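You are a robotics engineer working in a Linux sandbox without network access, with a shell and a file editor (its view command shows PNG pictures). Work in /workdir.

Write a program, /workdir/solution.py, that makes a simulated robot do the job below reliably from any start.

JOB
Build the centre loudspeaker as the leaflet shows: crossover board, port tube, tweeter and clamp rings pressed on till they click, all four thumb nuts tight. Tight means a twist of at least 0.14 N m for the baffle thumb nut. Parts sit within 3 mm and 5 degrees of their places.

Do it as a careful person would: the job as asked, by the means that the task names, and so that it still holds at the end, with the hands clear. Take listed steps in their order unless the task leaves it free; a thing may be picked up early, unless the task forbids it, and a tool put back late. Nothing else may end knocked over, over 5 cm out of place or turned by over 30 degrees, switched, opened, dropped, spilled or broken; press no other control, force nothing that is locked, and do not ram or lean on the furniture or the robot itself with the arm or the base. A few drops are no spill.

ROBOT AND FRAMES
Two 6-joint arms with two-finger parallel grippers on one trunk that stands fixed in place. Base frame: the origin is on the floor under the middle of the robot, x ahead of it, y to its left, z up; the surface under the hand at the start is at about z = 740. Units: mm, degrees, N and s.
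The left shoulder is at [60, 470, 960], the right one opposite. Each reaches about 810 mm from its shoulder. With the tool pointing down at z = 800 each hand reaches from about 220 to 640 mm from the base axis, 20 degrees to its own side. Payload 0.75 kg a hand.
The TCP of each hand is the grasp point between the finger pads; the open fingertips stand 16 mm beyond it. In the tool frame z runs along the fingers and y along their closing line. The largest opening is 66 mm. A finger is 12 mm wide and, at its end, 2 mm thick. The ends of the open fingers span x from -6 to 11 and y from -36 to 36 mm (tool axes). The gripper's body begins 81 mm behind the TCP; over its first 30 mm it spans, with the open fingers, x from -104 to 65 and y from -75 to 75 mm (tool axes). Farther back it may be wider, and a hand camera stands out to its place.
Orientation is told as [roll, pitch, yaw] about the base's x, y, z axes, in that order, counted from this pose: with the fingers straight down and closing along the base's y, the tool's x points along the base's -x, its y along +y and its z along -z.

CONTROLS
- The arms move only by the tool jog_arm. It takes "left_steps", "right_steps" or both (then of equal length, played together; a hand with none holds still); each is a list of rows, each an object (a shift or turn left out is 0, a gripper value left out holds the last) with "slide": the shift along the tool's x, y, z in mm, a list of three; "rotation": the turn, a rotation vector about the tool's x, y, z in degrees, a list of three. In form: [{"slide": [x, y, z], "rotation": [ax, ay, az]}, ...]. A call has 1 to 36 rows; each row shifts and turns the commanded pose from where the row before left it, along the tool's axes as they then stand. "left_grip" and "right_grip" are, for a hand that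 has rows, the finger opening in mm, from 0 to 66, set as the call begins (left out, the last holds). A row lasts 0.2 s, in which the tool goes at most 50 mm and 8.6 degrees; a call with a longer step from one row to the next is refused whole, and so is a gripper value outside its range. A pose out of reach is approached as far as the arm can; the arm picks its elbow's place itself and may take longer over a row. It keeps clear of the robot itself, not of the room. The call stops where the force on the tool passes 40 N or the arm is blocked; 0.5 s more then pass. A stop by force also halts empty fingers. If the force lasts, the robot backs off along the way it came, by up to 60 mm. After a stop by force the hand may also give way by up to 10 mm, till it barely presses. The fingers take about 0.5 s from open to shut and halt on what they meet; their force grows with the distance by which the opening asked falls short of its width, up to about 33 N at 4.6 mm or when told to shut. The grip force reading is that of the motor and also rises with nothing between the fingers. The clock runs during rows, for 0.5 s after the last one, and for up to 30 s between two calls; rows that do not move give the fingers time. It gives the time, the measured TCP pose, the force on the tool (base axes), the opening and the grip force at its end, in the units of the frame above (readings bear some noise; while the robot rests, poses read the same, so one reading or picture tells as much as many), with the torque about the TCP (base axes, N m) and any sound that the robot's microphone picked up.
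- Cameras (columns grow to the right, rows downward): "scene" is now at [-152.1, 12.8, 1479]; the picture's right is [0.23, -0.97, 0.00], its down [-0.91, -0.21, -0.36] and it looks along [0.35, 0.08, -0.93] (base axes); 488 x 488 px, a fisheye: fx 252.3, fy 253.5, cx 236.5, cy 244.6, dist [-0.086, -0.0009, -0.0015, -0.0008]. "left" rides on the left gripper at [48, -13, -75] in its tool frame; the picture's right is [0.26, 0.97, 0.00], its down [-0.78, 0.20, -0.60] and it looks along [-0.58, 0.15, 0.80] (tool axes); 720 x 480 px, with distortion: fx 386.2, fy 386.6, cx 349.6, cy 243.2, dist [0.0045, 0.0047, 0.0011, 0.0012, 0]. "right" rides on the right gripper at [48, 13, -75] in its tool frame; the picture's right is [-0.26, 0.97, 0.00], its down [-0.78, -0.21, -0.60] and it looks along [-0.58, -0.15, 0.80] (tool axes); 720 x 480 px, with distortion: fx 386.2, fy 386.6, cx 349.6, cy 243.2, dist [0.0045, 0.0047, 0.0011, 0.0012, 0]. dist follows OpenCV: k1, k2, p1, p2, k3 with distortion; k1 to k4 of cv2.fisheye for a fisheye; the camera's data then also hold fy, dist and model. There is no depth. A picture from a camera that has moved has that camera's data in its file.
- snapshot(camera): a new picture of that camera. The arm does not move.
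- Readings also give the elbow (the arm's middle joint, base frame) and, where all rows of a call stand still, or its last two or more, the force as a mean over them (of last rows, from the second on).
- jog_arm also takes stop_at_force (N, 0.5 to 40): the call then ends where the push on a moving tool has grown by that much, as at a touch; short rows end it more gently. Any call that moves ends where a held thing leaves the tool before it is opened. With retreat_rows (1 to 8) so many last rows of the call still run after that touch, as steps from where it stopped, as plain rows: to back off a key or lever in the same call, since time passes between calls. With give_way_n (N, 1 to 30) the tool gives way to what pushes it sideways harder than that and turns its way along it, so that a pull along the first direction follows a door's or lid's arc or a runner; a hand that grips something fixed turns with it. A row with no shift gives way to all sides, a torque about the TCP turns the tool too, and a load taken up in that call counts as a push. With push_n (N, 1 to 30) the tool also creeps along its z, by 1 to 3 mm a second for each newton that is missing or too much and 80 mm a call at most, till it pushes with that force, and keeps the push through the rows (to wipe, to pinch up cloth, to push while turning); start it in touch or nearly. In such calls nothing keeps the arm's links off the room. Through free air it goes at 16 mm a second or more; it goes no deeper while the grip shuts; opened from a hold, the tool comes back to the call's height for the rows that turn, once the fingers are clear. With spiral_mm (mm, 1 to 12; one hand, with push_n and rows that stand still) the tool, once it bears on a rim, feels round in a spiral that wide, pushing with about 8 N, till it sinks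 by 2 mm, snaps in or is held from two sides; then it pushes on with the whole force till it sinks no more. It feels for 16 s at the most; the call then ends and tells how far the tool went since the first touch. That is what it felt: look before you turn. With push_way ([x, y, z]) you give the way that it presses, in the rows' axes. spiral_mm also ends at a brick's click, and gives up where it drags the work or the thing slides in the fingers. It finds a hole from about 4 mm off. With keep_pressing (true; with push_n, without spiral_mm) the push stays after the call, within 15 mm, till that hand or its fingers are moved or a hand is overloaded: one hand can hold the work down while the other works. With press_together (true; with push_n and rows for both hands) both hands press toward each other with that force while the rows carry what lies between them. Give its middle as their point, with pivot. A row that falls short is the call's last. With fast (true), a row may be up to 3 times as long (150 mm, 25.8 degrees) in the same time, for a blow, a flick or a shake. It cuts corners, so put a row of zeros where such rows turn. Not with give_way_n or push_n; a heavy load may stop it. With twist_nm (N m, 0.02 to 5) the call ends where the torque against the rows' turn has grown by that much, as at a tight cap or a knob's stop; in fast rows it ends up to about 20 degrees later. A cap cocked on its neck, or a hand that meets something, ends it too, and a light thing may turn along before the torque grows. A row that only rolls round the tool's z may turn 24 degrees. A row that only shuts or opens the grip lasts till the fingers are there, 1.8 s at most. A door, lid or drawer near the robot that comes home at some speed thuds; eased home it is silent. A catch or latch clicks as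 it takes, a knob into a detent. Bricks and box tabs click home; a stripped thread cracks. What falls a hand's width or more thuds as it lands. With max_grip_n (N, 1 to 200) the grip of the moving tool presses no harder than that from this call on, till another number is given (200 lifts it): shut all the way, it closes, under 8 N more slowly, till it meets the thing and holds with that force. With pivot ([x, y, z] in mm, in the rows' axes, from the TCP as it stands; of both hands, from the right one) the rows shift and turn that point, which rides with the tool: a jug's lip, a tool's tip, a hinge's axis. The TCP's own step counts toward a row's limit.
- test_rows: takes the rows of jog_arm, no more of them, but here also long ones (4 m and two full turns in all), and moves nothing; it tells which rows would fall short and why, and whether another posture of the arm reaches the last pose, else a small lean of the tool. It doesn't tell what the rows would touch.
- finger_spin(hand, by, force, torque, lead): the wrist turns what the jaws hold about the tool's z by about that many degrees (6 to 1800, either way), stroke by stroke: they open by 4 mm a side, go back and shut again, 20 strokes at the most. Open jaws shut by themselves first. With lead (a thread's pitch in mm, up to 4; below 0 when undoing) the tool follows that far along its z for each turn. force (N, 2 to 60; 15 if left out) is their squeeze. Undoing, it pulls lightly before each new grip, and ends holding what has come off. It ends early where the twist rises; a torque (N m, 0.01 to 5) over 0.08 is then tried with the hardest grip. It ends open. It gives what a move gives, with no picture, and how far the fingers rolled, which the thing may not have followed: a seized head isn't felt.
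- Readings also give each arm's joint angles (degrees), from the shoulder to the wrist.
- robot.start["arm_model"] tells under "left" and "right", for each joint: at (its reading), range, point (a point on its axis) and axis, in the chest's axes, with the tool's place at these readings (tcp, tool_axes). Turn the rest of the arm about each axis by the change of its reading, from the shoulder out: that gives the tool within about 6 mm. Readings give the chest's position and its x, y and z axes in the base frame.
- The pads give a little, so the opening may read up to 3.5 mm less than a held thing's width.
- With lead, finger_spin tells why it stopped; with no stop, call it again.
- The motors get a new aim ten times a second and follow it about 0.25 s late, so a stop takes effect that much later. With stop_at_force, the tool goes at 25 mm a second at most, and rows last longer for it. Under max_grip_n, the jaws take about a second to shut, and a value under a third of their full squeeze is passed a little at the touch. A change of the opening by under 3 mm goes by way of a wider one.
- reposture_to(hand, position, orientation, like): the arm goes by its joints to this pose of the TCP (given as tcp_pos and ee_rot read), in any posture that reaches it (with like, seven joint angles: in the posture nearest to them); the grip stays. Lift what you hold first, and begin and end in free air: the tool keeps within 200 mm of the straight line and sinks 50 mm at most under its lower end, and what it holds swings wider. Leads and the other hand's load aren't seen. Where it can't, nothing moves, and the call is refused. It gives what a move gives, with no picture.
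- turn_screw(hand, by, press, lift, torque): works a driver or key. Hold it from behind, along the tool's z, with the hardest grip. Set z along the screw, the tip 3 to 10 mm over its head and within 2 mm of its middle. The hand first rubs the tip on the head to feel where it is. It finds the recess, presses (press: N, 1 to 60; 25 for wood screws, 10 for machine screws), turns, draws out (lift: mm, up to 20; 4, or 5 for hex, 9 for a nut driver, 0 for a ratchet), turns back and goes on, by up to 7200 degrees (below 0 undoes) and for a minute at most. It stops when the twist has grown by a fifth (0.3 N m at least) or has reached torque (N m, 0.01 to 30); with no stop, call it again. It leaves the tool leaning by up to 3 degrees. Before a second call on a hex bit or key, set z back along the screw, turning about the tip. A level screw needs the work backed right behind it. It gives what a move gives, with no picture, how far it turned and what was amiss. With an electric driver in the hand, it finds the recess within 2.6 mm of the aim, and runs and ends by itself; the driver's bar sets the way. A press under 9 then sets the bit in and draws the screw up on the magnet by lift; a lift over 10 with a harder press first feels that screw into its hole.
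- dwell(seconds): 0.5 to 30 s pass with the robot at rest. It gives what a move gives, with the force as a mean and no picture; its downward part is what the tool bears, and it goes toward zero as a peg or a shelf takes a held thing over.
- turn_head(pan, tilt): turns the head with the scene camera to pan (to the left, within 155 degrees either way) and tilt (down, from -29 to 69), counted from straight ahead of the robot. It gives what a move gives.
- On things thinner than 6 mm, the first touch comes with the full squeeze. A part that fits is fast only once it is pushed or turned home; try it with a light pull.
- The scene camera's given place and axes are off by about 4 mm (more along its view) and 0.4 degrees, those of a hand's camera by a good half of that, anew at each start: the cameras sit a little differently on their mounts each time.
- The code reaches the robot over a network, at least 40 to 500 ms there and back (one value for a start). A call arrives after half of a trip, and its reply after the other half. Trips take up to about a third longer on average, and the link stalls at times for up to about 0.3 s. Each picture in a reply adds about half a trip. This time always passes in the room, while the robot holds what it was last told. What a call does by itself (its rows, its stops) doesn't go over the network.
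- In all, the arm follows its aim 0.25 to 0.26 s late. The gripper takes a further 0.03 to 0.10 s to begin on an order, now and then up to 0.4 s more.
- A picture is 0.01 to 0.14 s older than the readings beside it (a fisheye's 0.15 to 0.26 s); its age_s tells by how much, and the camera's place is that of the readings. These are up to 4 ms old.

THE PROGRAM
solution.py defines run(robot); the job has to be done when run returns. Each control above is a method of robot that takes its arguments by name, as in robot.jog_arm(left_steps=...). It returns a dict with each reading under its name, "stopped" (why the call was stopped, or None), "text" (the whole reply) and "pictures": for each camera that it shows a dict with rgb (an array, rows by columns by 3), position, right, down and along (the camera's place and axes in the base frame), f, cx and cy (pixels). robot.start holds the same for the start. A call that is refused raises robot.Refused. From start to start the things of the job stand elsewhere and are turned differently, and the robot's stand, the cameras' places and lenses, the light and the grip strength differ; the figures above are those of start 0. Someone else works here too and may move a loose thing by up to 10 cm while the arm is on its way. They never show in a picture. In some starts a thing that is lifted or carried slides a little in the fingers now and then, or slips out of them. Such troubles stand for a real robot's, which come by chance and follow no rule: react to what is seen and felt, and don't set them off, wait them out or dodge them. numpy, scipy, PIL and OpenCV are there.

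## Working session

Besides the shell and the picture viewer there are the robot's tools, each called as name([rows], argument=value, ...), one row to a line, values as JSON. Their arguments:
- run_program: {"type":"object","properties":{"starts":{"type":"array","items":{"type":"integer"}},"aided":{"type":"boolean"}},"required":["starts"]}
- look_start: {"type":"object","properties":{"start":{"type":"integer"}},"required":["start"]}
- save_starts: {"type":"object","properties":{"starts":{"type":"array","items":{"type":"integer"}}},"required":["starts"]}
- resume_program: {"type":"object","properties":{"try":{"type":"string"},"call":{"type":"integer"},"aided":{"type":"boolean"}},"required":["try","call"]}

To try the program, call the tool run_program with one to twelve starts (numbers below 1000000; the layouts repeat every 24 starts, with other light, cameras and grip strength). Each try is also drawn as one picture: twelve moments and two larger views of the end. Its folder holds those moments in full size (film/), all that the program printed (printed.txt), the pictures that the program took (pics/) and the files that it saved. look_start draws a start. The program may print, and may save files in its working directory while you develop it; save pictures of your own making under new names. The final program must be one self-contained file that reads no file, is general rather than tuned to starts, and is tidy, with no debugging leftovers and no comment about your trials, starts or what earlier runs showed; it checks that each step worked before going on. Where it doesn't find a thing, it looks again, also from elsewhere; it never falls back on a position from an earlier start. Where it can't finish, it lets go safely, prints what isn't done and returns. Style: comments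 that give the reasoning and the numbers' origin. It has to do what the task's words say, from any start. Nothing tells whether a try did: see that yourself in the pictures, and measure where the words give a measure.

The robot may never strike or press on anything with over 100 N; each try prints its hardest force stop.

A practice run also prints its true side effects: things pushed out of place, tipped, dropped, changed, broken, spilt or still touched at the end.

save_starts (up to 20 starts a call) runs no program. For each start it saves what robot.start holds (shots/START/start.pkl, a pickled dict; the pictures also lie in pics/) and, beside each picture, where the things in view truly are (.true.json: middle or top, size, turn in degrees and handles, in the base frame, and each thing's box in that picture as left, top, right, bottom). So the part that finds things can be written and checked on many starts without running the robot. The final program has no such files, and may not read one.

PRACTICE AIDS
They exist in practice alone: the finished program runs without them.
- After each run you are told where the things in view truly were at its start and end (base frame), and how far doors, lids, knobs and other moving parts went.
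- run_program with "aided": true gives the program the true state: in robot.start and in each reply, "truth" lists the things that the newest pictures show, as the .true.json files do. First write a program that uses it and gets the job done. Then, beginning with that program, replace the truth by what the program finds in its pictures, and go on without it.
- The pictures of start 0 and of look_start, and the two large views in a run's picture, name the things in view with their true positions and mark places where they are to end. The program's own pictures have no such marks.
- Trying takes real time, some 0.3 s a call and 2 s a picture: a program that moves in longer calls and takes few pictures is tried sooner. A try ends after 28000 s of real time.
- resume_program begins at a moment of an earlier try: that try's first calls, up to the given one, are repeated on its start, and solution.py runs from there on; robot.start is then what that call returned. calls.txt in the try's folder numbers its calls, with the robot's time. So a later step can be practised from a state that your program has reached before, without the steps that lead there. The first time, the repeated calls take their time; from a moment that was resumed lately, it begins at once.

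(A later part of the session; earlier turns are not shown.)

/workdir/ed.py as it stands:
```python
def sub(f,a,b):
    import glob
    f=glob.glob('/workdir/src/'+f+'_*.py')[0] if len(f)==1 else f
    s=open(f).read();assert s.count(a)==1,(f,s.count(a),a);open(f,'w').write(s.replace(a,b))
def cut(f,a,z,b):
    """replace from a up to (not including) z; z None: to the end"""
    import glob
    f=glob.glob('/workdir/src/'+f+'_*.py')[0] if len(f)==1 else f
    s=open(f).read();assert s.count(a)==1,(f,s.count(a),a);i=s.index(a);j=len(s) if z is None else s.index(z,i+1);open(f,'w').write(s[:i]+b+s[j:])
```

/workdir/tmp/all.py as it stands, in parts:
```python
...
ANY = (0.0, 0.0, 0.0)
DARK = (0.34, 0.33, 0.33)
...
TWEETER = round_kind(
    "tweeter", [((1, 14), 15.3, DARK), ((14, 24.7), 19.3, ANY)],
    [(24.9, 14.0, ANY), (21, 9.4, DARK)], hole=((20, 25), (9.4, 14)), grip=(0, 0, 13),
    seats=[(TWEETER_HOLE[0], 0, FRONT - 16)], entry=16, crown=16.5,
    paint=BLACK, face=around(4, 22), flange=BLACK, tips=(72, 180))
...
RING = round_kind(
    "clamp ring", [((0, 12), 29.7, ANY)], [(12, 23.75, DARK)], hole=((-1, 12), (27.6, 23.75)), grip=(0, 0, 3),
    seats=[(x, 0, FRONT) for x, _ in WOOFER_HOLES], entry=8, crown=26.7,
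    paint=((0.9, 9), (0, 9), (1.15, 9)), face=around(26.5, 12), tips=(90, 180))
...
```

```bash
cd /workdir && cat src/d_view* && cat src/b_shapes*
```

```text
# ----------------------------------------------------------------------------
# Pictures, and fitting a shape's edges to them.
# ----------------------------------------------------------------------------

# An edge is taken to be found to within a third of a pixel, but neighbouring
# samples share their errors; this larger spread keeps fits from being too sure.
EDGE_PX = 1.0
SLOPE_UNIT = 0.002  # contrasts are kept as bytes, in this unit
# Steps to try, in standard deviations; the first is no step at all.
SCATTER = np.vstack([np.zeros(6), np.random.default_rng(0).normal(0, 1.2, (1500, 6))])


class Fit:
    """A fitted pose, with what the picture says about it."""

    def __init__(self, pose, sureness=np.zeros((6, 6)), count=0, tried=0):
        self.pose = pose
        self.sureness = sureness  # information on moved(pose, step)
        self.count = count  # the edge samples that matched
        self.tried = tried  # and all those in view
        self.share = count / max(tried, 1)

    def good(self, share=0.5, count=30):
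        return self.share >= share and self.count >= count


class View:
    """One picture, with the pose that its camera is believed to have had."""

    def __init__(self, picture):
        self.rgb = cv2.GaussianBlur(np.ascontiguousarray(picture["rgb"]), (0, 0), 0.7)
        self.size = np.array(self.rgb.shape[1::-1])
        self.focal = np.array([picture["f"], picture.get("fy", picture["f"])])
        self.centre = np.array([picture["cx"], picture["cy"]])
        self.lens = np.asarray(picture.get("dist", np.zeros(5)), float)
        self.fisheye = picture.get("model") == "fisheye"
        self.given = shift(*picture["position"])
        self.given[:3, :3] = Rotation.from_matrix(np.column_stack(
            [picture[axis] for axis in ("right", "down", "along")])).as_matrix()
        self.camera = self.given
        self.free = np.ones(self.rgb.shape[:2], bool)  # not behind the fingers
        self.wood = np.ones(3)  # the tints of the bench in this camera

    def pixels(self, local):
        """Pixels of points given in the camera's frame."""
        flat = local[..., :2] / np.maximum(local[..., 2:], 1.0)
        square = (flat ** 2).sum(-1, keepdims=True)
        if self.fisheye:
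            radius = np.sqrt(square) + 1e-9
            angle = np.arctan(radius)
            flat = flat / radius * angle * np.polyval(
                np.r_[self.lens[3::-1], 1.0], angle ** 2)
        else:
            skew = self.lens[3:1:-1]
            square = np.minimum(square, 9.0)
            flat = (flat * (1 + square * (self.lens[0] + self.lens[1] * square)
                            + 2 * np.clip(flat @ skew, -0.1, 0.1)[..., None])
                    + square * skew)
        return flat * self.focal + self.centre

    def project(self, points):
        return self.pixels(apply(inv(self.camera), points))

    def on_level(self, pixels, z):
        """Where the rays through pixels of a hand camera meet a level plane."""
        matrix = np.diag(np.r_[self.focal, 1.0])
        matrix[:2, 2] = self.centre
        flat = cv2.undistortPoints(np.reshape(pixels, (-1, 1, 2)).astype(float),
                                   matrix, self.lens)[:, 0]
        rays = np.c_[flat, np.ones(len(flat))] @ self.camera[:3, :3].T
        eye = self.camera[:3, 3]
        return eye + rays * (z - eye[2]) / np.minimum(rays[:, 2:], -1e-3)

    def sees(self, pixels):
        """Which pixels are in the picture and clear of the fingers."""
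        inside = ((pixels > 3) & (pixels < self.size - 4)).all(-1)
        index = np.clip(pixels + 0.5, 0, self.size - 1).astype(int)
        return inside & self.free[index[..., 1], index[..., 0]]

    def shows(self, points, cover=()):
        """Which points are in plain sight; cover holds (shape, pose) pairs."""
        seen = self.sees(self.project(points))
        for shape, pose in cover:
            if seen.any():
                seen[seen] = ~shape.hides(apply(inv(pose), points[seen]),
                                          apply(inv(pose), self.camera[:3, 3]), 1.5)
        return seen

    def detail(self, points, cover=()):
        """Pixels to a level millimetre at points; 0 where they are not seen."""
        ray = self.camera[:3, 3] - points
        return self.shows(points, cover) * self.focal[0] * ray[:, 2] / norm(ray) ** 2

    def tints_at(self, points):
        """The tints that points show, as multiples of those of the bench."""
        index = np.clip(self.project(points) + 0.5, 0, self.size - 1).astype(int)
        return tints(self.rgb[index[..., 1], index[..., 0]]) / self.wood

    def painted(self, points, paint):
        """Which points show tints between the bounds of paint."""
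        here, (low, high) = self.tints_at(points), np.transpose(paint)
        return ((here >= low) & (here <= high)).all(-1)

    def visible(self, shape, pose, cover=()):
        """The edge samples of a shape that are in plain sight."""
        rows = shape.edges(apply(inv(pose), self.camera[:3, 3]))
        return rows[self.shows(apply(pose, rows[:, :3]), cover)] if cover else rows

    def outline(self, rows, pose):
        """Pixels of edge samples, and their outward normals in the picture."""
        here = self.project(apply(pose, rows[:, :3]))
        along, out = (self.project(apply(pose, rows[:, :3] + 0.1 * way)) - here
                      for way in (rows[:, 3:6], rows[:, 6:9]))
        normal = unit(along[:, ::-1] * (1, -1))
        return here, normal * np.where((normal * out).sum(1) < 0, -1, 1)[:, None]

    @functools.lru_cache(maxsize=30)
    def slopes(self, blur):
        """The contrast of each colour along the rows and along the columns."""
        soft = cv2.GaussianBlur(self.rgb.astype(np.float32), (0, 0), blur)
        both = cv2.merge([cv2.Sobel(soft, -1, *way) for way in ((1, 0), (0, 1))])
        both *= blur / 8 / SLOPE_UNIT / (soft @ np.float32(DARK) + 25)[..., None]
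        return np.clip(both.round(), -127, 127).astype(np.int8).reshape(-1, 6)

    def rank(self, shape, pose, steps, blur, cover=(), most=250, full=0.08):
        """How well a shape's edges lie on the picture's, after each step.

        Up to most samples are tried; a contrast of full counts fully.
        """
        rows = self.visible(shape, pose, cover)
        rows = rows[::len(rows) // most + 1]
        if not len(rows):
            return np.zeros(len(steps))
        normal = self.outline(rows, pose)[1].astype(np.float32) * SLOPE_UNIT
        about = pose[:3, 3]
        arms = apply(pose, rows[:, :3]) - about
        scores = []
        for some in np.array_split(steps, len(steps) // 500 + 1):
            turns = Rotation.from_rotvec(some[:, 3:], degrees=True).as_matrix()
            pixels = self.project(arms @ turns.transpose(0, 2, 1)
                                  + about + some[:, None, :3])
            seen = self.sees(pixels)
            index = np.clip(pixels + 0.5, 0, self.size - 1).astype(int)
            slope = self.slopes(blur).take(index[..., 1] * self.size[0] + index[..., 0], 0)
            slope = slope[..., :3] * normal[:, :1] + slope[..., 3:] * normal[:, 1:]
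            strength = np.clip(response(slope, rows[:, 9:12]) / full, -0.3, 1)
            # A few samples that happen to lie on edges are no evidence.
            scores.append((strength * seen).sum(1)
                          / (seen.sum(1) + 0.15 * len(rows)))
        return np.concatenate(scores)

    def search(self, shape, pose, steps, blur, cover=()):
        """The pose after the step that ranks best, and its score."""
        scores = self.rank(shape, pose, steps, blur, cover)
        return moved(pose, steps[scores.argmax()]), scores.max()

    def scan(self, shape, z, xs, ys, yaws):
        """The best fit of a large, level thing anywhere in a region."""
        middle = np.mean(xs), np.mean(ys)
        steps = grid(span(*xs, 10) - middle[0], span(*ys, 10) - middle[1], *[[0]] * 4)
        pose, _ = max((self.search(shape, flat_pose(*middle, z, yaw), steps, blur=1.3)
                       for yaw in span(*yaws, 5)), key=lambda found: found[1])
        return self.locate(shape, pose, (6, 6, 0.1, 0.01, 0.01, 2))

    def locate(self, shape, pose, spread, cover=(), tries=3):
        """Fit a shape that may be too far off for its edges to be matched.

        Poses drawn from its spread are ranked on a blurred picture, then
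        ever closer round the best ones on a sharper picture.
        """
        doubt = covariance(spread)
        steps = SCATTER @ np.linalg.cholesky(doubt).T
        points = apply(pose, self.visible(shape, pose, cover)[:, :3])
        points = points[self.sees(self.project(points))]
        if len(points) < 8:
            return Fit(pose)
        astray = np.mean([norm(self.project(apply(motion(step, pose[:3, 3]), points))
                               - self.project(points)) for step in steps[:30]])
        blur = 4.0 if astray > 15 else 2.0
        scores = self.rank(shape, pose, steps[:int(100 + 8 * astray ** 2)],
                           blur=blur, cover=cover)
        fits = []
        for step in steps[np.argsort(-scores)[:tries]]:
            guess = moved(pose, step)
            for pixels, blur in ((6, 2.0), (2, 1.3)):
                if astray > 1.5 * pixels:
                    guess, _ = self.search(shape, guess, steps[:400] * pixels / astray,
                                           blur=blur, cover=cover)
            fits.append(self.fit(shape, guess, doubt, cover, pose, (5, 3, 3, 2, 2)))
        return max(fits, key=lambda fit: fit.share * fit.count ** 0.3)

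    def match(self, pixels, normal, colour, reach):
        """Offsets along the normals to the likeliest edges, and their worth."""
        steps = np.arange(-reach - 2, reach + 3)
        profile = 0
        for aside in (-1, 0, 1):
            where = (pixels + aside * normal[:, ::-1] * (1, -1))[:, None] \
                + steps[:, None] * normal[:, None]
            profile = profile + cv2.remap(
                self.rgb, where.astype(np.float32), None, cv2.INTER_LINEAR,
                borderMode=cv2.BORDER_REPLICATE) / 3
        slope = response((profile[:, 2:] - profile[:, :-2]) / 2, colour[:, None])
        before, here, after = slope[:, :-2], slope[:, 1:-1], slope[:, 2:]
        # The grain of the wood stays under a contrast of about 1 % a pixel.
        contrast = here / (profile[:, 2:-2].mean(2) + 25)
        offsets = steps[2:-2] + 0.5 * (before - after) / np.minimum(
            before - 2 * here + after, -1e-6)
        worth = np.clip((contrast - 0.008) / 0.03, 0, 1)
        worth *= (here >= before) & (here > after) & self.sees(
            pixels[:, None] + steps[2:-2, None] * normal[:, None])
        liking = (worth * np.clip(contrast, 0, 0.15) ** 0.5
                  / (1 + (1.5 * steps[2:-2] / reach) ** 2))
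        best = np.arange(len(pixels)), liking.argmax(1)
        return np.where(worth[best] > 0, offsets[best], 0), worth[best]

    def fit(self, shape, pose, spread, cover=(), prior=None,
            reaches=(8, 5, 3, 2, 2)):
        """Move a shape until its edges lie on those in the picture.

        spread tells how far the pose may be from prior: six standard
        deviations or a covariance, of a step as moved() takes it.
        """
        prior = pose if prior is None else prior
        pull = np.linalg.inv(covariance(spread))
        result = Fit(pose)
        for reach in reaches:
            rows = self.visible(shape, pose, cover)
            pixels, normal = self.outline(rows, pose)
            seen = self.sees(pixels)
            if seen.sum() < 8:
                return Fit(pose)
            rows, pixels, normal = rows[seen], pixels[seen], normal[seen]
            offsets, worth = self.match(pixels, normal, rows[:, 9:12], reach)
            points = apply(pose, rows[:, :3])
            by_shift = np.stack(
                [((self.project(points + 0.1 * axis) - pixels) * normal).sum(1)
                 for axis in np.eye(3)], 1) / 0.1
            slopes = np.c_[by_shift,
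                           np.radians(np.cross(points - pose[:3, 3], by_shift))]
            back, step = difference(prior, pose), np.zeros(6)
            for width in np.array([0.8, 0.5, 0.35, 0.3, 0.3]) * reach:
                left = offsets - slopes @ step
                weight = worth / (1 + (left / width) ** 2) ** 1.5 / EDGE_PX ** 2
                sureness = slopes.T @ (slopes * weight[:, None])
                step = np.linalg.solve(
                    sureness + pull, slopes.T @ (weight * offsets) + pull @ back)
            pose = moved(pose, step)
            hit = (worth > 0.15) & (np.abs(offsets - slopes @ step) < 1.2)
            result = Fit(pose, sureness, int(hit.sum()), len(hit))
        return result


def tints(colours):
    """Brightness, green over red and blue over red."""
    return np.concatenate([colours.mean(-1, keepdims=True),
                           colours[..., 1:] / (colours[..., :1] + 1.0)], -1)


def wood_in(views):
    """The tints of the bench: it is most of what is both bright and warm."""
    some = tints(np.vstack([view.rgb[::8, ::8][view.free[::8, ::8]] for view in views]))
    return np.median(some[(some[:, 2] < 0.78)
                          & (some[:, 0] > np.percentile(some[:, 0], 45))], axis=0)


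def fit_in_all(views, shape, pose, spread, cover=(), most=4):
    """One pose for a shape from the pictures that show it best."""
    def worth(view):
        rows = shape.edges(apply(inv(pose), view.camera[:3, 3]))
        detail = view.detail(apply(pose, rows[::3, :3]), cover)
        return detail.mean() * (detail > 0).mean()

    ranked = sorted(((worth(view), view) for view in views), key=lambda pair: -pair[0])
    fits = [view.locate(shape, pose, spread, cover, tries=1)
            for value, view in ranked[:most] if value > 0.45 * ranked[0][0]]
    fits = [fit for fit in fits if fit.count]
    if not fits:
        return Fit(pose)
    matrix, pull = np.linalg.inv(covariance(spread)) / 100, np.zeros(6)
    for fit in fits:
        # The cameras' own poses are good to a millimetre and a tenth of a degree.
        weight = fit.share ** 6 * np.linalg.inv(
            np.linalg.inv(fit.sureness + np.linalg.inv(covariance(spread)))
            + covariance((1, 1, 1, 0.1, 0.1, 0.1)))
        matrix, pull = matrix + weight, pull + weight @ difference(fit.pose, pose)
    return Fit(moved(pose, np.linalg.solve(matrix, pull)), matrix,
               sum(fit.count for fit in fits), 8 + sum(fit.tried for fit in fits))


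def response(slope, colour):
    """Strength of colour slopes in the sense that their edges should have."""
    return np.where(colour.any(-1), (slope * colour).sum(-1),
                    np.sqrt((slope ** 2).mean(-1)))


def covariance(spread):
    spread = np.asarray(spread, float)
    return np.diag(spread ** 2) if spread.ndim == 1 else spread


# ----------------------------------------------------------------------------
# Shapes: the edges by which a thing is known, and the solids that hide them.
# ----------------------------------------------------------------------------

# How the colour changes across an edge, going away from the face that it
# bounds, as weights on red, green and blue. ANY takes a change of any kind.
ANY = (0.0, 0.0, 0.0)
DARK = (0.34, 0.33, 0.33)
LIGHT = (-0.34, -0.33, -0.33)
PALE = (0.0, -0.2, -0.8)
GREY = (0.9, 0.0, -0.8)
GREEN = (1.0, -0.2, 0.0)
YELLOW = (-0.5, -0.5, 0.0)
DULL = (1.0, 0.2, -0.2)


class Shape:
    """Edge samples and convex solids of a thing, in its own frame.

    A sample holds a point, its tangent, the outward direction, a colour, and
    whether it is a square corner that only shows as part of the silhouette.
    """

    def __init__(self, step=3.0):
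        self.step = step
        self.samples = np.zeros((0, 13))
        self.boxes = []
        self.cones = []
        self.flanks = []
        self.hole = None  # one down its middle: some heights, and its radii there

    def add(self, other, place=np.zeros(3)):
        """Take in another shape, shifted to a place."""
        def shifted(cone):
            centre, zs, radii = cone
            return centre + place[:2], np.add(zs, place[2]), radii

        self.samples = np.vstack([self.samples, other.samples + np.r_[place, np.zeros(10)]])
        self.boxes += [box + place for box in other.boxes]
        self.cones += map(shifted, other.cones)
        self.flanks += [(shifted(cone), colour) for cone, colour in other.flanks]

    @staticmethod
    def _rows(points, tangent, outward, colour, corner):
        parts = [np.broadcast_to(np.asarray(part, float), points.shape)
                 for part in (points, tangent, outward, colour)]
        return np.column_stack(parts + [np.full(len(points), float(corner))])

    def _line_rows(self, start, end, outward, colour, step=None, corner=False):
        start, way = np.array(start, float), np.subtract(end, start)
        count = max(1, int(norm(way) / (step or self.step) + 0.37))
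        along = (np.arange(count)[:, None] + 1) / (count + 1)
        return self._rows(start + along * way, unit(way), outward, colour, corner)

    def line(self, start, end, outward, colour=ANY, step=None, corner=False):
        self.samples = np.vstack([self.samples, self._line_rows(
            start, end, outward, colour, step, corner)])

    def circle(self, centre, radius, colour=ANY, step=None, facing=0):
        """A level circle round a disc of that colour.

        facing is 1 or -1 for the silhouette of a solid's top or bottom.
        """
        count = max(12, int(2 * np.pi * radius / (step or self.step)))
        angle = np.arange(count) * 2 * np.pi / count
        out = np.c_[np.cos(angle), np.sin(angle), np.zeros(count)]
        self.samples = np.vstack([self.samples, self._rows(
            centre + radius * out, np.cross(EZ, out), out + facing * EZ, colour,
            facing != 0)])

    def rectangle(self, xs, ys, z, colour=ANY, step=None):
        for x, y, sign in zip(sorted(xs), sorted(ys), (-1, 1)):
            self.line((x, ys[0], z), (x, ys[1], z), sign * EX, colour, step)
            self.line((xs[0], y, z), (xs[1], y, z), sign * EY, colour, step)

    def box(self, xs, ys, zs, colour=None, step=None):
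        """A solid box; with a colour, its silhouette is made of edges."""
        box = np.sort([xs, ys, zs], axis=1).T.astype(float)
        self.boxes.append(box)
        if colour is None:
            return
        middle, half = box.mean(0), (box[1] - box[0]) / 2
        for out in grid(*[(-1, 0, 1)] * 3):
            if np.count_nonzero(out) == 2:
                self.line(middle + half * (out - (out == 0)),
                          middle + half * (out + (out == 0)),
                          out, colour, step, corner=True)

    def cone(self, centre, zs, radii, colour=None):
        """An upright round solid; with a colour, its flanks are edges too."""
        cone = np.array(centre, float), zs, np.broadcast_to(radii, 2)
        self.cones.append(cone)
        if colour is not None:
            self.flanks.append((cone, colour))

    def drum(self, zs, radii, colour=ANY, centre=(0, 0)):
        """A round solid whose whole silhouette is made of edges."""
        self.cone(centre, zs, radii, colour)
        for z, radius, facing in zip(zs, np.broadcast_to(radii, 2), (-1, 1)):
            self.circle((*centre, z), radius, colour, facing=facing)

    def distance(self, points, first=0):
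        """How far points are from the solids, from the first box on; below 0 inside."""
        nearest = np.full(len(points), np.inf)
        excesses = [np.maximum(low - points, points - high)
                    for low, high in self.boxes[first:]]
        for centre, zs, radii in self.cones:
            z = points[:, 2]
            excesses.append(np.c_[
                norm(points[:, :2] - centre) - np.interp(z, zs, radii),
                np.maximum(zs[0] - z, z - zs[1])])
        for excess in excesses:
            nearest = np.minimum(nearest, norm(np.maximum(excess, 0))
                                 + np.minimum(excess.max(1), 0))
        return nearest

    def bounds(self):
        """The lowest and the highest corner of a box round the solids."""
        corners = np.vstack(self.boxes + [
            [np.r_[centre - max(radii), zs[0]], np.r_[centre + max(radii), zs[1]]]
            for centre, zs, radii in self.cones])
        return corners.min(0), corners.max(0)

    def hides(self, points, eye, grow=-0.25):
        """Which points lie behind the solids, grown by a margin."""
        way = eye - points
        way[np.abs(way) < 1e-6] = 1e-6

        def behind(low, high):
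            near, far = (low - grow - points) / way, (high + grow - points) / way
            return (np.maximum(np.minimum(near, far).max(1), 0)
                    < np.minimum(np.maximum(near, far).min(1), 1))

        hidden = np.zeros(len(points), bool)
        if not (self.boxes or self.cones) or not behind(*self.bounds).any():
            return hidden
        for box in self.boxes:
            hidden |= behind(*box)
        level = (way[:, :2] ** 2).sum(1)
        for centre, zs, radii in self.cones:
            # A cone counts as three cylinders that lie inside it.
            cuts = np.linspace(0, 1, 2 if radii[0] == radii[1] else 4)
            offset = points[:, :2] - centre
            nearest = -(offset * way[:, :2]).sum(1) / level
            for part in zip(cuts, cuts[1:]):
                low, high = np.interp(part, (0, 1), zs)
                ends = np.sort(np.clip(
                    (np.array([[low - grow], [high + grow]]) - points[:, 2])
                    / way[:, 2], 0, 1), axis=0)
                closest = offset + np.clip(nearest, *ends)[:, None] * way[:, :2]
                radius = np.interp(part, (0, 1), radii).min() + grow
                hidden |= (ends[0] < ends[1]) & (norm(closest) < radius)
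        if self.hole:
            ends = np.array([points + way * np.clip((z - points[:, 2:]) / way[:, 2:], 0, 1)
                             for *_, z in self.bounds])
            radii = np.interp(ends[..., 2], *self.hole, left=0)
            hidden &= (norm(ends[..., :2]) > radii - grow).any(0)
        return hidden

    def edges(self, eye):
        """The edge samples that can be seen from a point."""
        point, tangent, outward = np.split(self.samples[:, :9], 3, axis=1)
        grazed = (np.abs((outward * (eye - point)).sum(1))
                  < np.abs((np.cross(tangent, outward) * (eye - point)).sum(1)))
        rows = [self.samples[grazed | (self.samples[:, 12] == 0)]]
        for (centre, zs, radii), colour in self.flanks:
            to_eye = eye[:2] - centre
            slope = (radii[1] - radii[0]) / (zs[1] - zs[0])
            cosine = (radii[0] + slope * (eye[2] - zs[0])) / norm(to_eye)
            if abs(cosine) < 0.98:
                for sign in (-1, 1):
                    out = rz(heading(to_eye)
                             + sign * np.degrees(np.arccos(cosine)))[:3, 0]
                    rows.append(self._line_rows(
                        *(np.r_[centre, z] + r * out for z, r in zip(zs, radii)),
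                        out, colour, min(self.step, 2.0)))
        rows = np.vstack(rows)
        return rows[~self.hides(rows[:, :3], eye)]
```

```bash
cd /workdir && cat dev.py t84.py t87.py t88.py t89.py; cat expT.py
```

```text
import glob,pickle,sys,time,json
_src=''.join(open(f).read() for f in sorted(glob.glob('/workdir/src/[a-y]_*.py')))
N=lambda:0
open('/workdir/tmp/all.py','w').write(_src)
exec(compile(_src,'/workdir/tmp/all.py','exec'))
np.set_printoptions(suppress=True,linewidth=200,precision=2)
from montage import montage
def loadlog(run,tag=None):
    L=pickle.load(open(f'/workdir/runs/{run}/log.pkl','rb'))
    return [(i,r) for i,r in enumerate(L) if 'tag' in r and (tag is None or r['tag'] in tag.split(','))]
def darkmask(v):
    d=(v.smooth.max(2)<75).astype(np.uint8)
    d=cv2.morphologyEx(d,cv2.MORPH_OPEN,np.ones((7,7)))
    n,lab,st,_=cv2.connectedComponentsWithStats(d)
    m=np.isin(lab,[i for i in range(1,n) if st[i,4]>15000])
    v.free=cv2.dilate(m.astype(np.uint8),np.ones((11,11)))==0
def draw(v,items,img=None,k=1):
    img=cv2.resize(v.rgb[:,:,::-1],None,fx=k,fy=k,interpolation=cv2.INTER_CUBIC) if img is None else img
    for n,(shape,pose) in enumerate(items):
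        rows=v.visible(shape,pose)
        px=v.project(apply(pose,rows[:,:3]))
        for p in px[v.sees(px)]: cv2.circle(img,tuple((((p+.5)*k-.5)*16).astype(int).tolist()),14,[(255,255,0),(255,0,255),(0,255,0),(0,0,255)][n%4],-1,cv2.LINE_AA,4)
    return img
def truecab(T):
    t=[t for t in T if 'cabinet' in t['name']][0]
    return flat_pose(*t['centre'][:2],740,t['yaw'])@shift(6,0,0)
def bundle(make,dims,views,poses,free=None,rounds=(4,3,2,2),spread=(20,20,20,10,10,10),each=None):
    """fit the dims of a shape and its pose in each view"""
    free=free or list(dims); dims=dict(dims); poses=list(poses); pri=list(poses)
    for reach in rounds:
        sh=make(**dims); alt=[make(**{**dims,k:dims[k]+0.001}) for k in free]
        H=np.eye(len(free))*0.05;b=np.zeros(len(free));sq=[]
        for i,v in enumerate(views):
            poses[i]=v.fit(sh,poses[i],spread,reaches=(reach,reach),prior=pri[i]).pose;P=poses[i]
            eye=apply(inv(P),v.camera[:3,3])
            def allrows(s):
                h=s.hides; s.hides=lambda p,e:np.zeros(len(p),bool); r=s.edges(eye); s.hides=h; return r
            rows=allrows(sh); keep=~sh.hides(rows[:,:3],eye)
            px,n=v.outline(rows,P); keep&=v.sees(px)
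            if keep.sum()<20: continue
            off,w=v.match(px[keep],n[keep],rows[keep,9:12],reach); sq+=list(off[w>.2]); w=w/(1+(off/(0.4*reach))**2)
            A=[]
            for a in alt:
                r2=allrows(a)
                A.append(((v.project(apply(P,r2[:,:3]))-px)*n).sum(1)[keep]/0.001 if len(r2)==len(rows) else np.zeros(keep.sum()))
            A=np.array(A).T
            B=np.array([((v.project(apply(moved(P,e*0.01),rows[:,:3]))-px)*n).sum(1)[keep]/0.01 for e in np.eye(6)]).T
            Bi=np.linalg.inv(B.T@(B*w[:,None])+np.diag(1/np.square(spread)));AB=A.T@(B*w[:,None])
            H+=A.T@(A*w[:,None])-AB@Bi@AB.T;b+=A.T@(w*off)-AB@Bi@(B.T@(w*off)+difference(pri[i],P)/np.square(spread))
        d=np.linalg.solve(H,b)
        for k,x in zip(free,d): dims[k]+=float(x)
    print(' '.join('%s=%.2f(%.2f)'%(k,dims[k],s) for k,s in zip(free,np.sqrt(np.diag(np.linalg.inv(H))))),'median px %.2f'%np.median(np.abs(sq)))
    return dims,poses
def scatter(x,y,c=None,title='',w=280,h=280):
    im=np.full((h,w,3),255,np.uint8);x0,x1,y0,y1=x.min(),x.max()+1e-9,y.min(),y.max()+1e-9
    f=lambda a,b:(int(10+(a-x0)/(x1-x0)*(w-20)),int(h-16-(b-y0)/(y1-y0)*(h-36)))
    cv2.line(im,f(0,y0),f(0,y1),(200,200,200));cv2.line(im,f(x0,0),f(x1,0),(200,200,200))
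    cols=np.random.RandomState(3).randint(0,220,(40,3)).tolist();cols[:2]=[(255,0,0),(0,0,255)]
    for a,b,k in zip(x,y,np.zeros(len(x)) if c is None else c): cv2.circle(im,f(a,b),1,cols[int(k)],-1)
    cv2.putText(im,title+' y %.2f..%.2f'%(y0,y1),(4,12),0,.4,(0,0,0));cv2.putText(im,'x %.2f..%.2f'%(x0,x1),(4,h-3),0,.4,(0,0,0));cv2.rectangle(im,(0,0),(w,h),0)
    return im
def getview(o):
    v=View(o['pic']);v.camera=o['camera'];v.free=clear_of_fingers(v,o['mount'],o['gap']);v.side=o['side'];return v
def tpose(t): return flat_pose(*t['centre'][:2],t['foot_top_z'][0],t['yaw'])
def crop(v,p,r,items=(),size=300):
    c=v.project(np.array(p,float));h=r*386/apply(inv(v.camera),p)[2];k=size/2/h
    A=np.array([[k,0,size/2-k*c[0]],[0,k,size/2-k*c[1]]]);img=cv2.warpAffine(v.rgb[:,:,::-1],A,(size,size),flags=cv2.INTER_CUBIC)
    for n,(shape,pose) in enumerate(items):
        px=v.project(apply(pose,v.visible(shape,pose)[:,:3]))
        for q in px[v.sees(px)]*k+A[:,2]: cv2.circle(img,tuple((q*16).astype(int).tolist()),14,[(255,255,0),(255,0,255),(0,255,0),(0,0,255)][n%4],-1,cv2.LINE_AA,4)
    return img
def closeups(name,tilt=None):
    out=[]
    for o in pickle.load(open('/workdir/tmp/close.pkl','rb')):
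        if name in o['t']['name'] and (tilt is None or bool(o['t']['tilt'])==tilt):
            o['pic']['rgb']=cv2.imread('/workdir/'+o['file'])[:,:,::-1].copy();v=getview(o);v.st=o['st'];out.append((v,o['t']))
    return out
from replay import loadrun
def runview(L,n):
    o=[o for o in L['looks'] if o['n']==n][0];p=dict(L['log'][n][2]['pictures'][o['side']]);p['rgb']=cv2.imread(p['file'])[:,:,::-1].copy();v=getview({**o,'pic':p});v.n=n;return v
def save(ims,cols,scale=1,labels=None):
    import os
    if os.path.exists('tmp/m.png'): os.remove('tmp/m.png')
    montage(ims,cols,'tmp/m.png',scale,labels)
import io
class _U(pickle.Unpickler):
    def persistent_load(s,k): return None if k=='ROBOT' else np.zeros((480,720,3),np.uint8) if k=='_BLANK' else globals()[k]
def state(L,name): return _U(io.BytesIO([c for c in L['check'] if name in (c[0],c[1])][0][2])).load()
"""old against new shapes on the logged fits of debug runs"""
from dev import *
import glob,collections
O={};exec(''.join(open(f).read() for f in sorted(glob.glob('/workdir/bak/src11/[a-h]_*.py'))),O)
res=collections.defaultdict(list)
for run in sorted(glob.glob('runs/036_*'))[int(sys.argv[1])::2]:
    run=run[5:];L=loadrun(run);looks={o['n']:o for o in L['looks']}
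    import re
    txt=open(f'runs/{run}/out.txt').read().splitlines();kind=None;want={}
    for l in txt:
        if l.startswith('STEP'): kind={'nut':'NUT','tweeter':'TWEETER','tube':'TUBE','woofer':'WOOFER','ring':'RING'}.get(l.split()[-2])
        if kind and l.split()[:1] and l.split()[0] in('watch','hold','seen'): want[int(l.split()[-1])]=kind,l.split()[0]
    for n,(kind,what) in want.items():
        K=globals()[kind];F=[f for f in L['fits'] if f[0]==n and len(f[1]) and np.ptp(f[1].astype(float),axis=0).max()<330 and f[4][2,3]>742]
        if not F or n not in looks: continue
        v=runview(L,n);P=max(F,key=lambda f:f[2])[4];s=(1,1,1,1,1,.01)
        a=v.fit(O[kind].shape,P,s,reaches=(3,2,2));b=v.fit(K.shape,P,s,reaches=(3,2,2))
        if a.share>.45: res[kind,what].append([a.share,b.share,a.count,b.count,norm(difference(a.pose,b.pose)[:3]),norm(difference(a.pose,b.pose)[3:])])
for k in sorted(res): r=np.array(res[k]);print(k,len(r),r.mean(0),'min',r.min(0)[:2],'max',r.max(0)[4:])
from dev import *
ALL=pickle.load(open('tmp/tipped.pkl','rb'))
def view(o):
    p=dict(o['pic']);p['rgb']=cv2.imread(p['file'])[:,:,::-1].copy();v=getview({**o,'pic':p});v.n=o['n'];v.t=o['t'];v.run=o['run'][-3:];return v
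def some(k,lo,hi,n):
    S=[o for o in ALL if o['k']==k and lo<=o['t']['tilt']<=hi];return [view(S[i]) for i in np.unique(np.linspace(0,len(S)-1,n).astype(int))]
if __name__=='__main__':
    V=some('tweeter',50,100,6)+some('tweeter',150,180,6)+some('ring',50,100,6)+some('ring',150,180,6)
    save([crop(v,v.t['centre'],42 if 'ring' in v.t['name'] else 30,(),260) for v in V],6,1,['%s %d %d'%(v.run,v.n,v.t['tilt']) for v in V])
from t87 import *
def start(v,K,sh):
    t=v.t;steps=np.c_[grid(span(-9,9,1.5),span(-9,9,1.5)),np.zeros((169,4))]
    C=sorted((v.search(sh,shift(*t['centre'])@rz(y)@ry(t['tilt'])@shift(z=-K.top/2),steps,1.3) for y in range(0,360 if 2<t['tilt']<178 else 1,10)),key=lambda c:-c[1])
    return max((v.locate(sh,P,(1.5,1.5,.7,1,1,4)) for P,_ in C[:4]),key=lambda f:f.share).pose
if sys.argv[1]=='t':
    K=TWEETER;V=some('tweeter',50,100,14)+some('tweeter',150,180,10)
    def make(z0,rb,zf,rf,zt,rj,re):
        return round_shape([((z0,zf),rb,DARK),((zf,zt),rf,ANY)],[(24.9,14,ANY),(21,9.4,DARK),(zf,rj,DARK),(zf,re,ANY)],((20,25),(9.4,14)))
    D=dict(z0=1,rb=15.4,zf=16,rf=19.4,zt=24.7,rj=15.4,re=19.)
else:
    K=RING;V=some('ring',50,100,12)+some('ring',150,180,12)
    def make(z0,r,ri,zl,rl,ro):
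        return round_shape([((z0,12),r,ANY)],[(12,23.75,DARK),(z0,ri,DARK),(zl,rl,ANY),(z0,ro,ANY)],((-1,12),(27.6,23.75)))
    D=dict(z0=0,r=29.7,ri=27.3,zl=8,rl=23.75,ro=29.3)
P=[start(v,K,make(**D)) for v in V]
D,P=bundle(make,D,V,P,rounds=(3,3,2,2),spread=(5,5,.7,1,1,4))
sh=make(**D);F=[v.fit(sh,p,(1,1,.5,1,1,3),reaches=(2,2)) for v,p in zip(V,P)]
save([crop(v,Part(K,f.pose).middle,K.size*.68,[(sh,f.pose)],260) for v,f in zip(V,F)],6,1,['%s %d %d %.2f old %.2f'%(v.run,v.n,v.t['tilt'],f.share,v.fit(K.shape,f.pose,(1,1,.5,1,1,3),reaches=(2,2)).share) for v,f in zip(V,F)])
from t87 import *
K=RING;H=((-1,12),(27.6,23.75));dr=[((0.3,12),29.7,ANY)]
S={'old':round_shape(dr,[(12,23.75,DARK)],H),
'a':round_shape(dr,[(12,23.75,DARK),(.3,27.2,DARK),(.3,29.4,ANY)],H),
'b':round_shape(dr,[(12,23.75,ANY),(.3,27.2,ANY),(.3,29.4,ANY)],H),
'c':round_shape(dr,[(12,23.75,ANY),(.3,27.2,ANY),(.3,29.4,ANY),(12,29.4,ANY)],H),
'd':round_shape(dr,[(12,23.75,DARK),(.3,27.2,ANY),(.3,29.4,ANY),(12,29.4,ANY)],H),
'e':round_shape(dr,[(12,23.75,ANY),(.3,27.2,ANY),(.3,29.4,ANY),(12,29.4,ANY),(8.6,23.75,ANY)],H),
'f':round_shape(dr,[(12,23.75,ANY),(.3,27.2,ANY)],H)}
steps=np.c_[grid(span(-9,9,1.5),span(-9,9,1.5)),np.zeros((169,4))];FL=shift(z=12)@ry(180)
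def start(v,sh):
    t=v.t;C=sorted((v.search(sh,shift(*t['centre'])@rz(y)@ry(t['tilt'])@shift(z=-6),steps,1.3) for y in range(0,360 if 2<t['tilt']<178 else 1,10)),key=lambda c:-c[1])
    return max((v.locate(sh,P@f,(1.5,1.5,.7,1,1,4)) for P,_ in C[:3] for f in (np.eye(4),FL)[:1+(t['tilt']<120)]),key=lambda f:f.share).pose
print(list(S))
for V in (some('ring',50,100,22),some('ring',150,180,8)):
  R=[]
  for v in V:
    P=start(v,S['c']);r=[[v.locate(s,P@f,(1,1,.5,.5,.5,2)).share for f in (np.eye(4),FL)] for s in S.values()];R.append(r)
    print(v.run,v.n,v.t['yaw'],round((heading(P[:,2])-v.t['yaw'])%360),'  '.join('%.2f/%.2f'%tuple(x) for x in r))
  print(np.mean(R,0).T)
def truth_of(kind):
    return [(t['centre'],t.get('tilt')) for t in REC.truth if kind.name in t['name'] and 'centre' in t]
def topple(job,kind,rng,more,high):
    parts=sorted(job.world.loose(kind),key=lambda p:-tilt_of(p.pose)+distances(p.middle).min()/100)
    for part in parts:
        takes=[t for t in job.takes(part) if 180-tilt_of(t.tool)>more/2-8];rng.shuffle(takes)
        for take in takes:
            arm=take.arm;hold=inv(take.tool)@part.pose
            for _ in range(400):
                T=job.world.trays[int(arm.side=='left')]
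                xy=apply(T.pose,(rng.uniform(-150,90),rng.uniform(-150,150),0)) if rng.random()<.5 or arm.side=='left' else apply(T.pose,np.r_[np.array(NESTS[rng.integers(4)][:2])+rng.normal(0,22,2),0])
                tool=flat_pose(*xy[:2],800,rng.uniform(0,360))@leaning(rng.uniform(-52,52));pose=tool@hold
                if abs(tilt_of(pose)-tilt_of(part.pose)-more)>12 or job.world.inboard(xy)<90 or distances(xy).min()>640: continue
                pts=apply(pose,part.shape.samples[:,:3]);up=shift(z=750+high-pts[:,2].min());tool=up@tool
                if arm.reaches(tool,-10) and job.world.clearance(arm.points(tool,OPEN),(part,))>6 and all(o.outside(xy)>55 for o in job.world.things if o is not part and o not in job.world.trays):
                    job.pick(part,take);arm.travel(tool);print('DROP',kind.name,part.middle.round(),round(tilt_of(part.pose)),N());job.let_go(arm,OPEN,50)
                    job.find_again(part);print('FOUND',[(p.middle.round(1).tolist(),round(tilt_of(p.pose))) for p in job.world.loose(kind)],'TRUE',truth_of(kind),N())
                    return True
    print('no way to topple',kind.name)
def right(job,kind):
    others=sorted(job.world.loose(kind),key=lambda p:job.world.things.index(p))[:-1]
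    for o in others: o.seat=np.eye(4)
    try:
        part,take,leave=job.choose(kind,kind.seats[0]);job.pick(part,take);print('HELD',kind.name,'TRUE',truth_of(kind),N());job.free_hands()
    finally:
        for o in others: o.seat=None
def body(robot):
    job=Job(robot);prepare(job)
    seed=int(abs(robot.start['left_tcp_pos'][0]*10+robot.start['right_tcp_pos'][1]*70));rng=np.random.default_rng(seed)
    menu=[(WOOFER,1),(WOOFER,2),(TWEETER,1),(TWEETER,2),(RING,1),(WOOFER,0),(TUBE,1),(BOARD,0),(TWEETER,0),(RING,0)]
    order=[menu[seed%2],menu[2+seed//2%2]]+[menu[n] for n in 4+rng.permutation(6)]
    for n,(kind,times) in enumerate(order):
        if _time.time()-_T0>1750: break
        print('TEST',kind.name,times,N())
        try:
            for _ in range(times or 1): persist(job,topple,job,kind,rng,85 if times else 14,rng.uniform(12,30) if times else rng.uniform(60,120),tries=3)
            checkpoint(job,'t%d'%n)
            persist(job,right,job,kind,tries=5)
        except Stuck as e: print('FAILED',kind.name,e,N());break
    print('DONE');job.use(None)
```

```bash
cd /workdir && cp -r src bak/src12 && python3 - <<'E'
from ed import *
sub('f','''    "tweeter", [((1, 14), 15.3, DARK), ((14, 24.7), 19.3, ANY)],
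    [(24.9, 14.0, ANY), (21, 9.4, DARK)], hole=((20, 25), (9.4, 14)), grip=(0, 0, 13),
''','''    "tweeter", [((1.2, 16), 15.3, DARK), ((16, 24.5), 19.7, ANY)],
    [(24.9, 14.0, ANY), (21, 9.4, DARK), (16, 15.35, DARK), (16, 19.7, ANY)],
    hole=((20, 25), (9.4, 14)), grip=(0, 0, 13),
''')
sub('f','''    "clamp ring", [((0, 12), 29.7, ANY)], [(12, 23.75, DARK)], hole=((-1, 12), (27.6, 23.75)), grip=(0, 0, 3),
''','''    "clamp ring", [((0.3, 12), 29.7, ANY)], [(12, 23.75, ANY), (0.3, 27.2, ANY)],
    hole=((-1, 12), (27.6, 23.75)), grip=(0, 0, 3),
''')
E
export OMP_NUM_THREADS=1; (python3 t84.py 0 > tmp/a.txt & python3 t84.py 1; wait; cat tmp/a.txt)
```

```text
('NUT', 'hold') 125 [ 0.88  0.88 70.43 70.43  0.    0.  ] min [0.67 0.67] max [0. 0.]
('NUT', 'seen') 24 [  0.84   0.84 108.92 108.92   0.     0.  ] min [0.68 0.68] max [0. 0.]
('NUT', 'watch') 32 [  0.82   0.82 106.47 106.47   0.     0.  ] min [0.72 0.72] max [0. 0.]
('RING', 'hold') 46 [  0.86   0.82 131.35 158.     0.14   0.58] min [0.65 0.69] max [0.85 1.57]
('RING', 'seen') 21 [  0.97   0.92 166.05 182.52   0.08   0.45] min [0.89 0.78] max [0.16 1.17]
('RING', 'watch') 20 [  0.94   0.9  161.   176.25   0.06   0.19] min [0.83 0.75] max [0.2  0.75]
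('TUBE', 'hold') 26 [ 0.78  0.78 75.12 75.12  0.    0.  ] min [0.6 0.6] max [0. 0.]
('TUBE', 'seen') 12 [ 0.88  0.88 95.08 95.08  0.    0.  ] min [0.84 0.84] max [0. 0.]
('TUBE', 'watch') 8 [  0.91   0.91 106.12 106.12   0.     0.  ] min [0.83 0.83] max [0. 0.]
('TWEETER', 'hold') 38 [  0.86   0.79 105.   108.37   0.6    0.68] min [0.52 0.4 ] max [1.46 1.96]
('TWEETER', 'seen') 12 [  0.94   0.86 130.25 131.58   0.99   0.5 ] min [0.88 0.72] max [2.   1.07]
('TWEETER', 'watch') 8 [  0.81   0.87 120.88 152.38   1.14   0.9 ] min [0.62 0.84] max [1.83 1.74]
('WOOFER', 'hold') 48 [  0.77   0.97 219.54 220.33   0.03   0.03] min [0.51 0.74] max [0.14 0.14]
('WOOFER', 'seen') 12 [  0.86   0.98 259.67 242.58   0.16   0.2 ] min [0.83 0.97] max [0.26 0.33]
('WOOFER', 'watch') 12 [  0.82   0.96 252.17 242.25   0.1    0.12] min [0.79 0.92] max [0.33 0.41]
('NUT', 'hold') 141 [ 0.86  0.87 69.45 69.28  0.    0.  ] min [0.58 0.58] max [0.13 0.22]
('NUT', 'seen') 24 [  0.84   0.84 109.38 109.38   0.     0.  ] min [0.68 0.68] max [0. 0.]
('NUT', 'watch') 44 [  0.81   0.82 106.8  105.7    0.02   0.01] min [0.73 0.73] max [0.55 0.26]
('RING', 'hold') 48 [  0.85   0.82 129.08 153.75   0.23   0.66] min [0.59 0.69] max [1.15 2.13]
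('RING', 'seen') 21 [  0.98   0.95 166.62 182.48   0.09   0.55] min [0.88 0.79] max [0.2  1.43]
('RING', 'watch') 13 [  0.93   0.89 158.08 171.08   0.12   0.32] min [0.8 0.7] max [0.39 1.05]
('TUBE', 'hold') 28 [ 0.81  0.81 76.21 76.21  0.    0.  ] min [0.68 0.68] max [0. 0.]
('TUBE', 'seen') 12 [ 0.9   0.9  99.83 99.83  0.    0.  ] min [0.86 0.86] max [0. 0.]
('TUBE', 'watch') 12 [ 0.88  0.88 97.75 97.75  0.    0.  ] min [0.77 0.77] max [0. 0.]
('TWEETER', 'hold') 34 [  0.87   0.83 106.   116.26   0.74   0.83] min [0.53 0.46] max [1.65 2.27]
('TWEETER', 'seen') 12 [  0.91   0.8  129.25 132.83   0.73   0.42] min [0.87 0.71] max [2.   0.91]
('TWEETER', 'watch') 2 [  0.82   0.86 116.   142.5    1.06   1.14] min [0.77 0.85] max [1.43 1.38]
('WOOFER', 'hold') 43 [  0.8    0.99 225.51 214.77   0.06   0.09] min [0.77 0.94] max [0.25 0.39]
('WOOFER', 'seen') 12 [  0.84   0.99 254.42 240.25   0.15   0.2 ] min [0.77 0.97] max [0.36 0.51]
('WOOFER', 'watch') 11 [  0.83   0.97 250.45 235.73   0.14   0.19] min [0.77 0.92] max [0.46 0.64]
```

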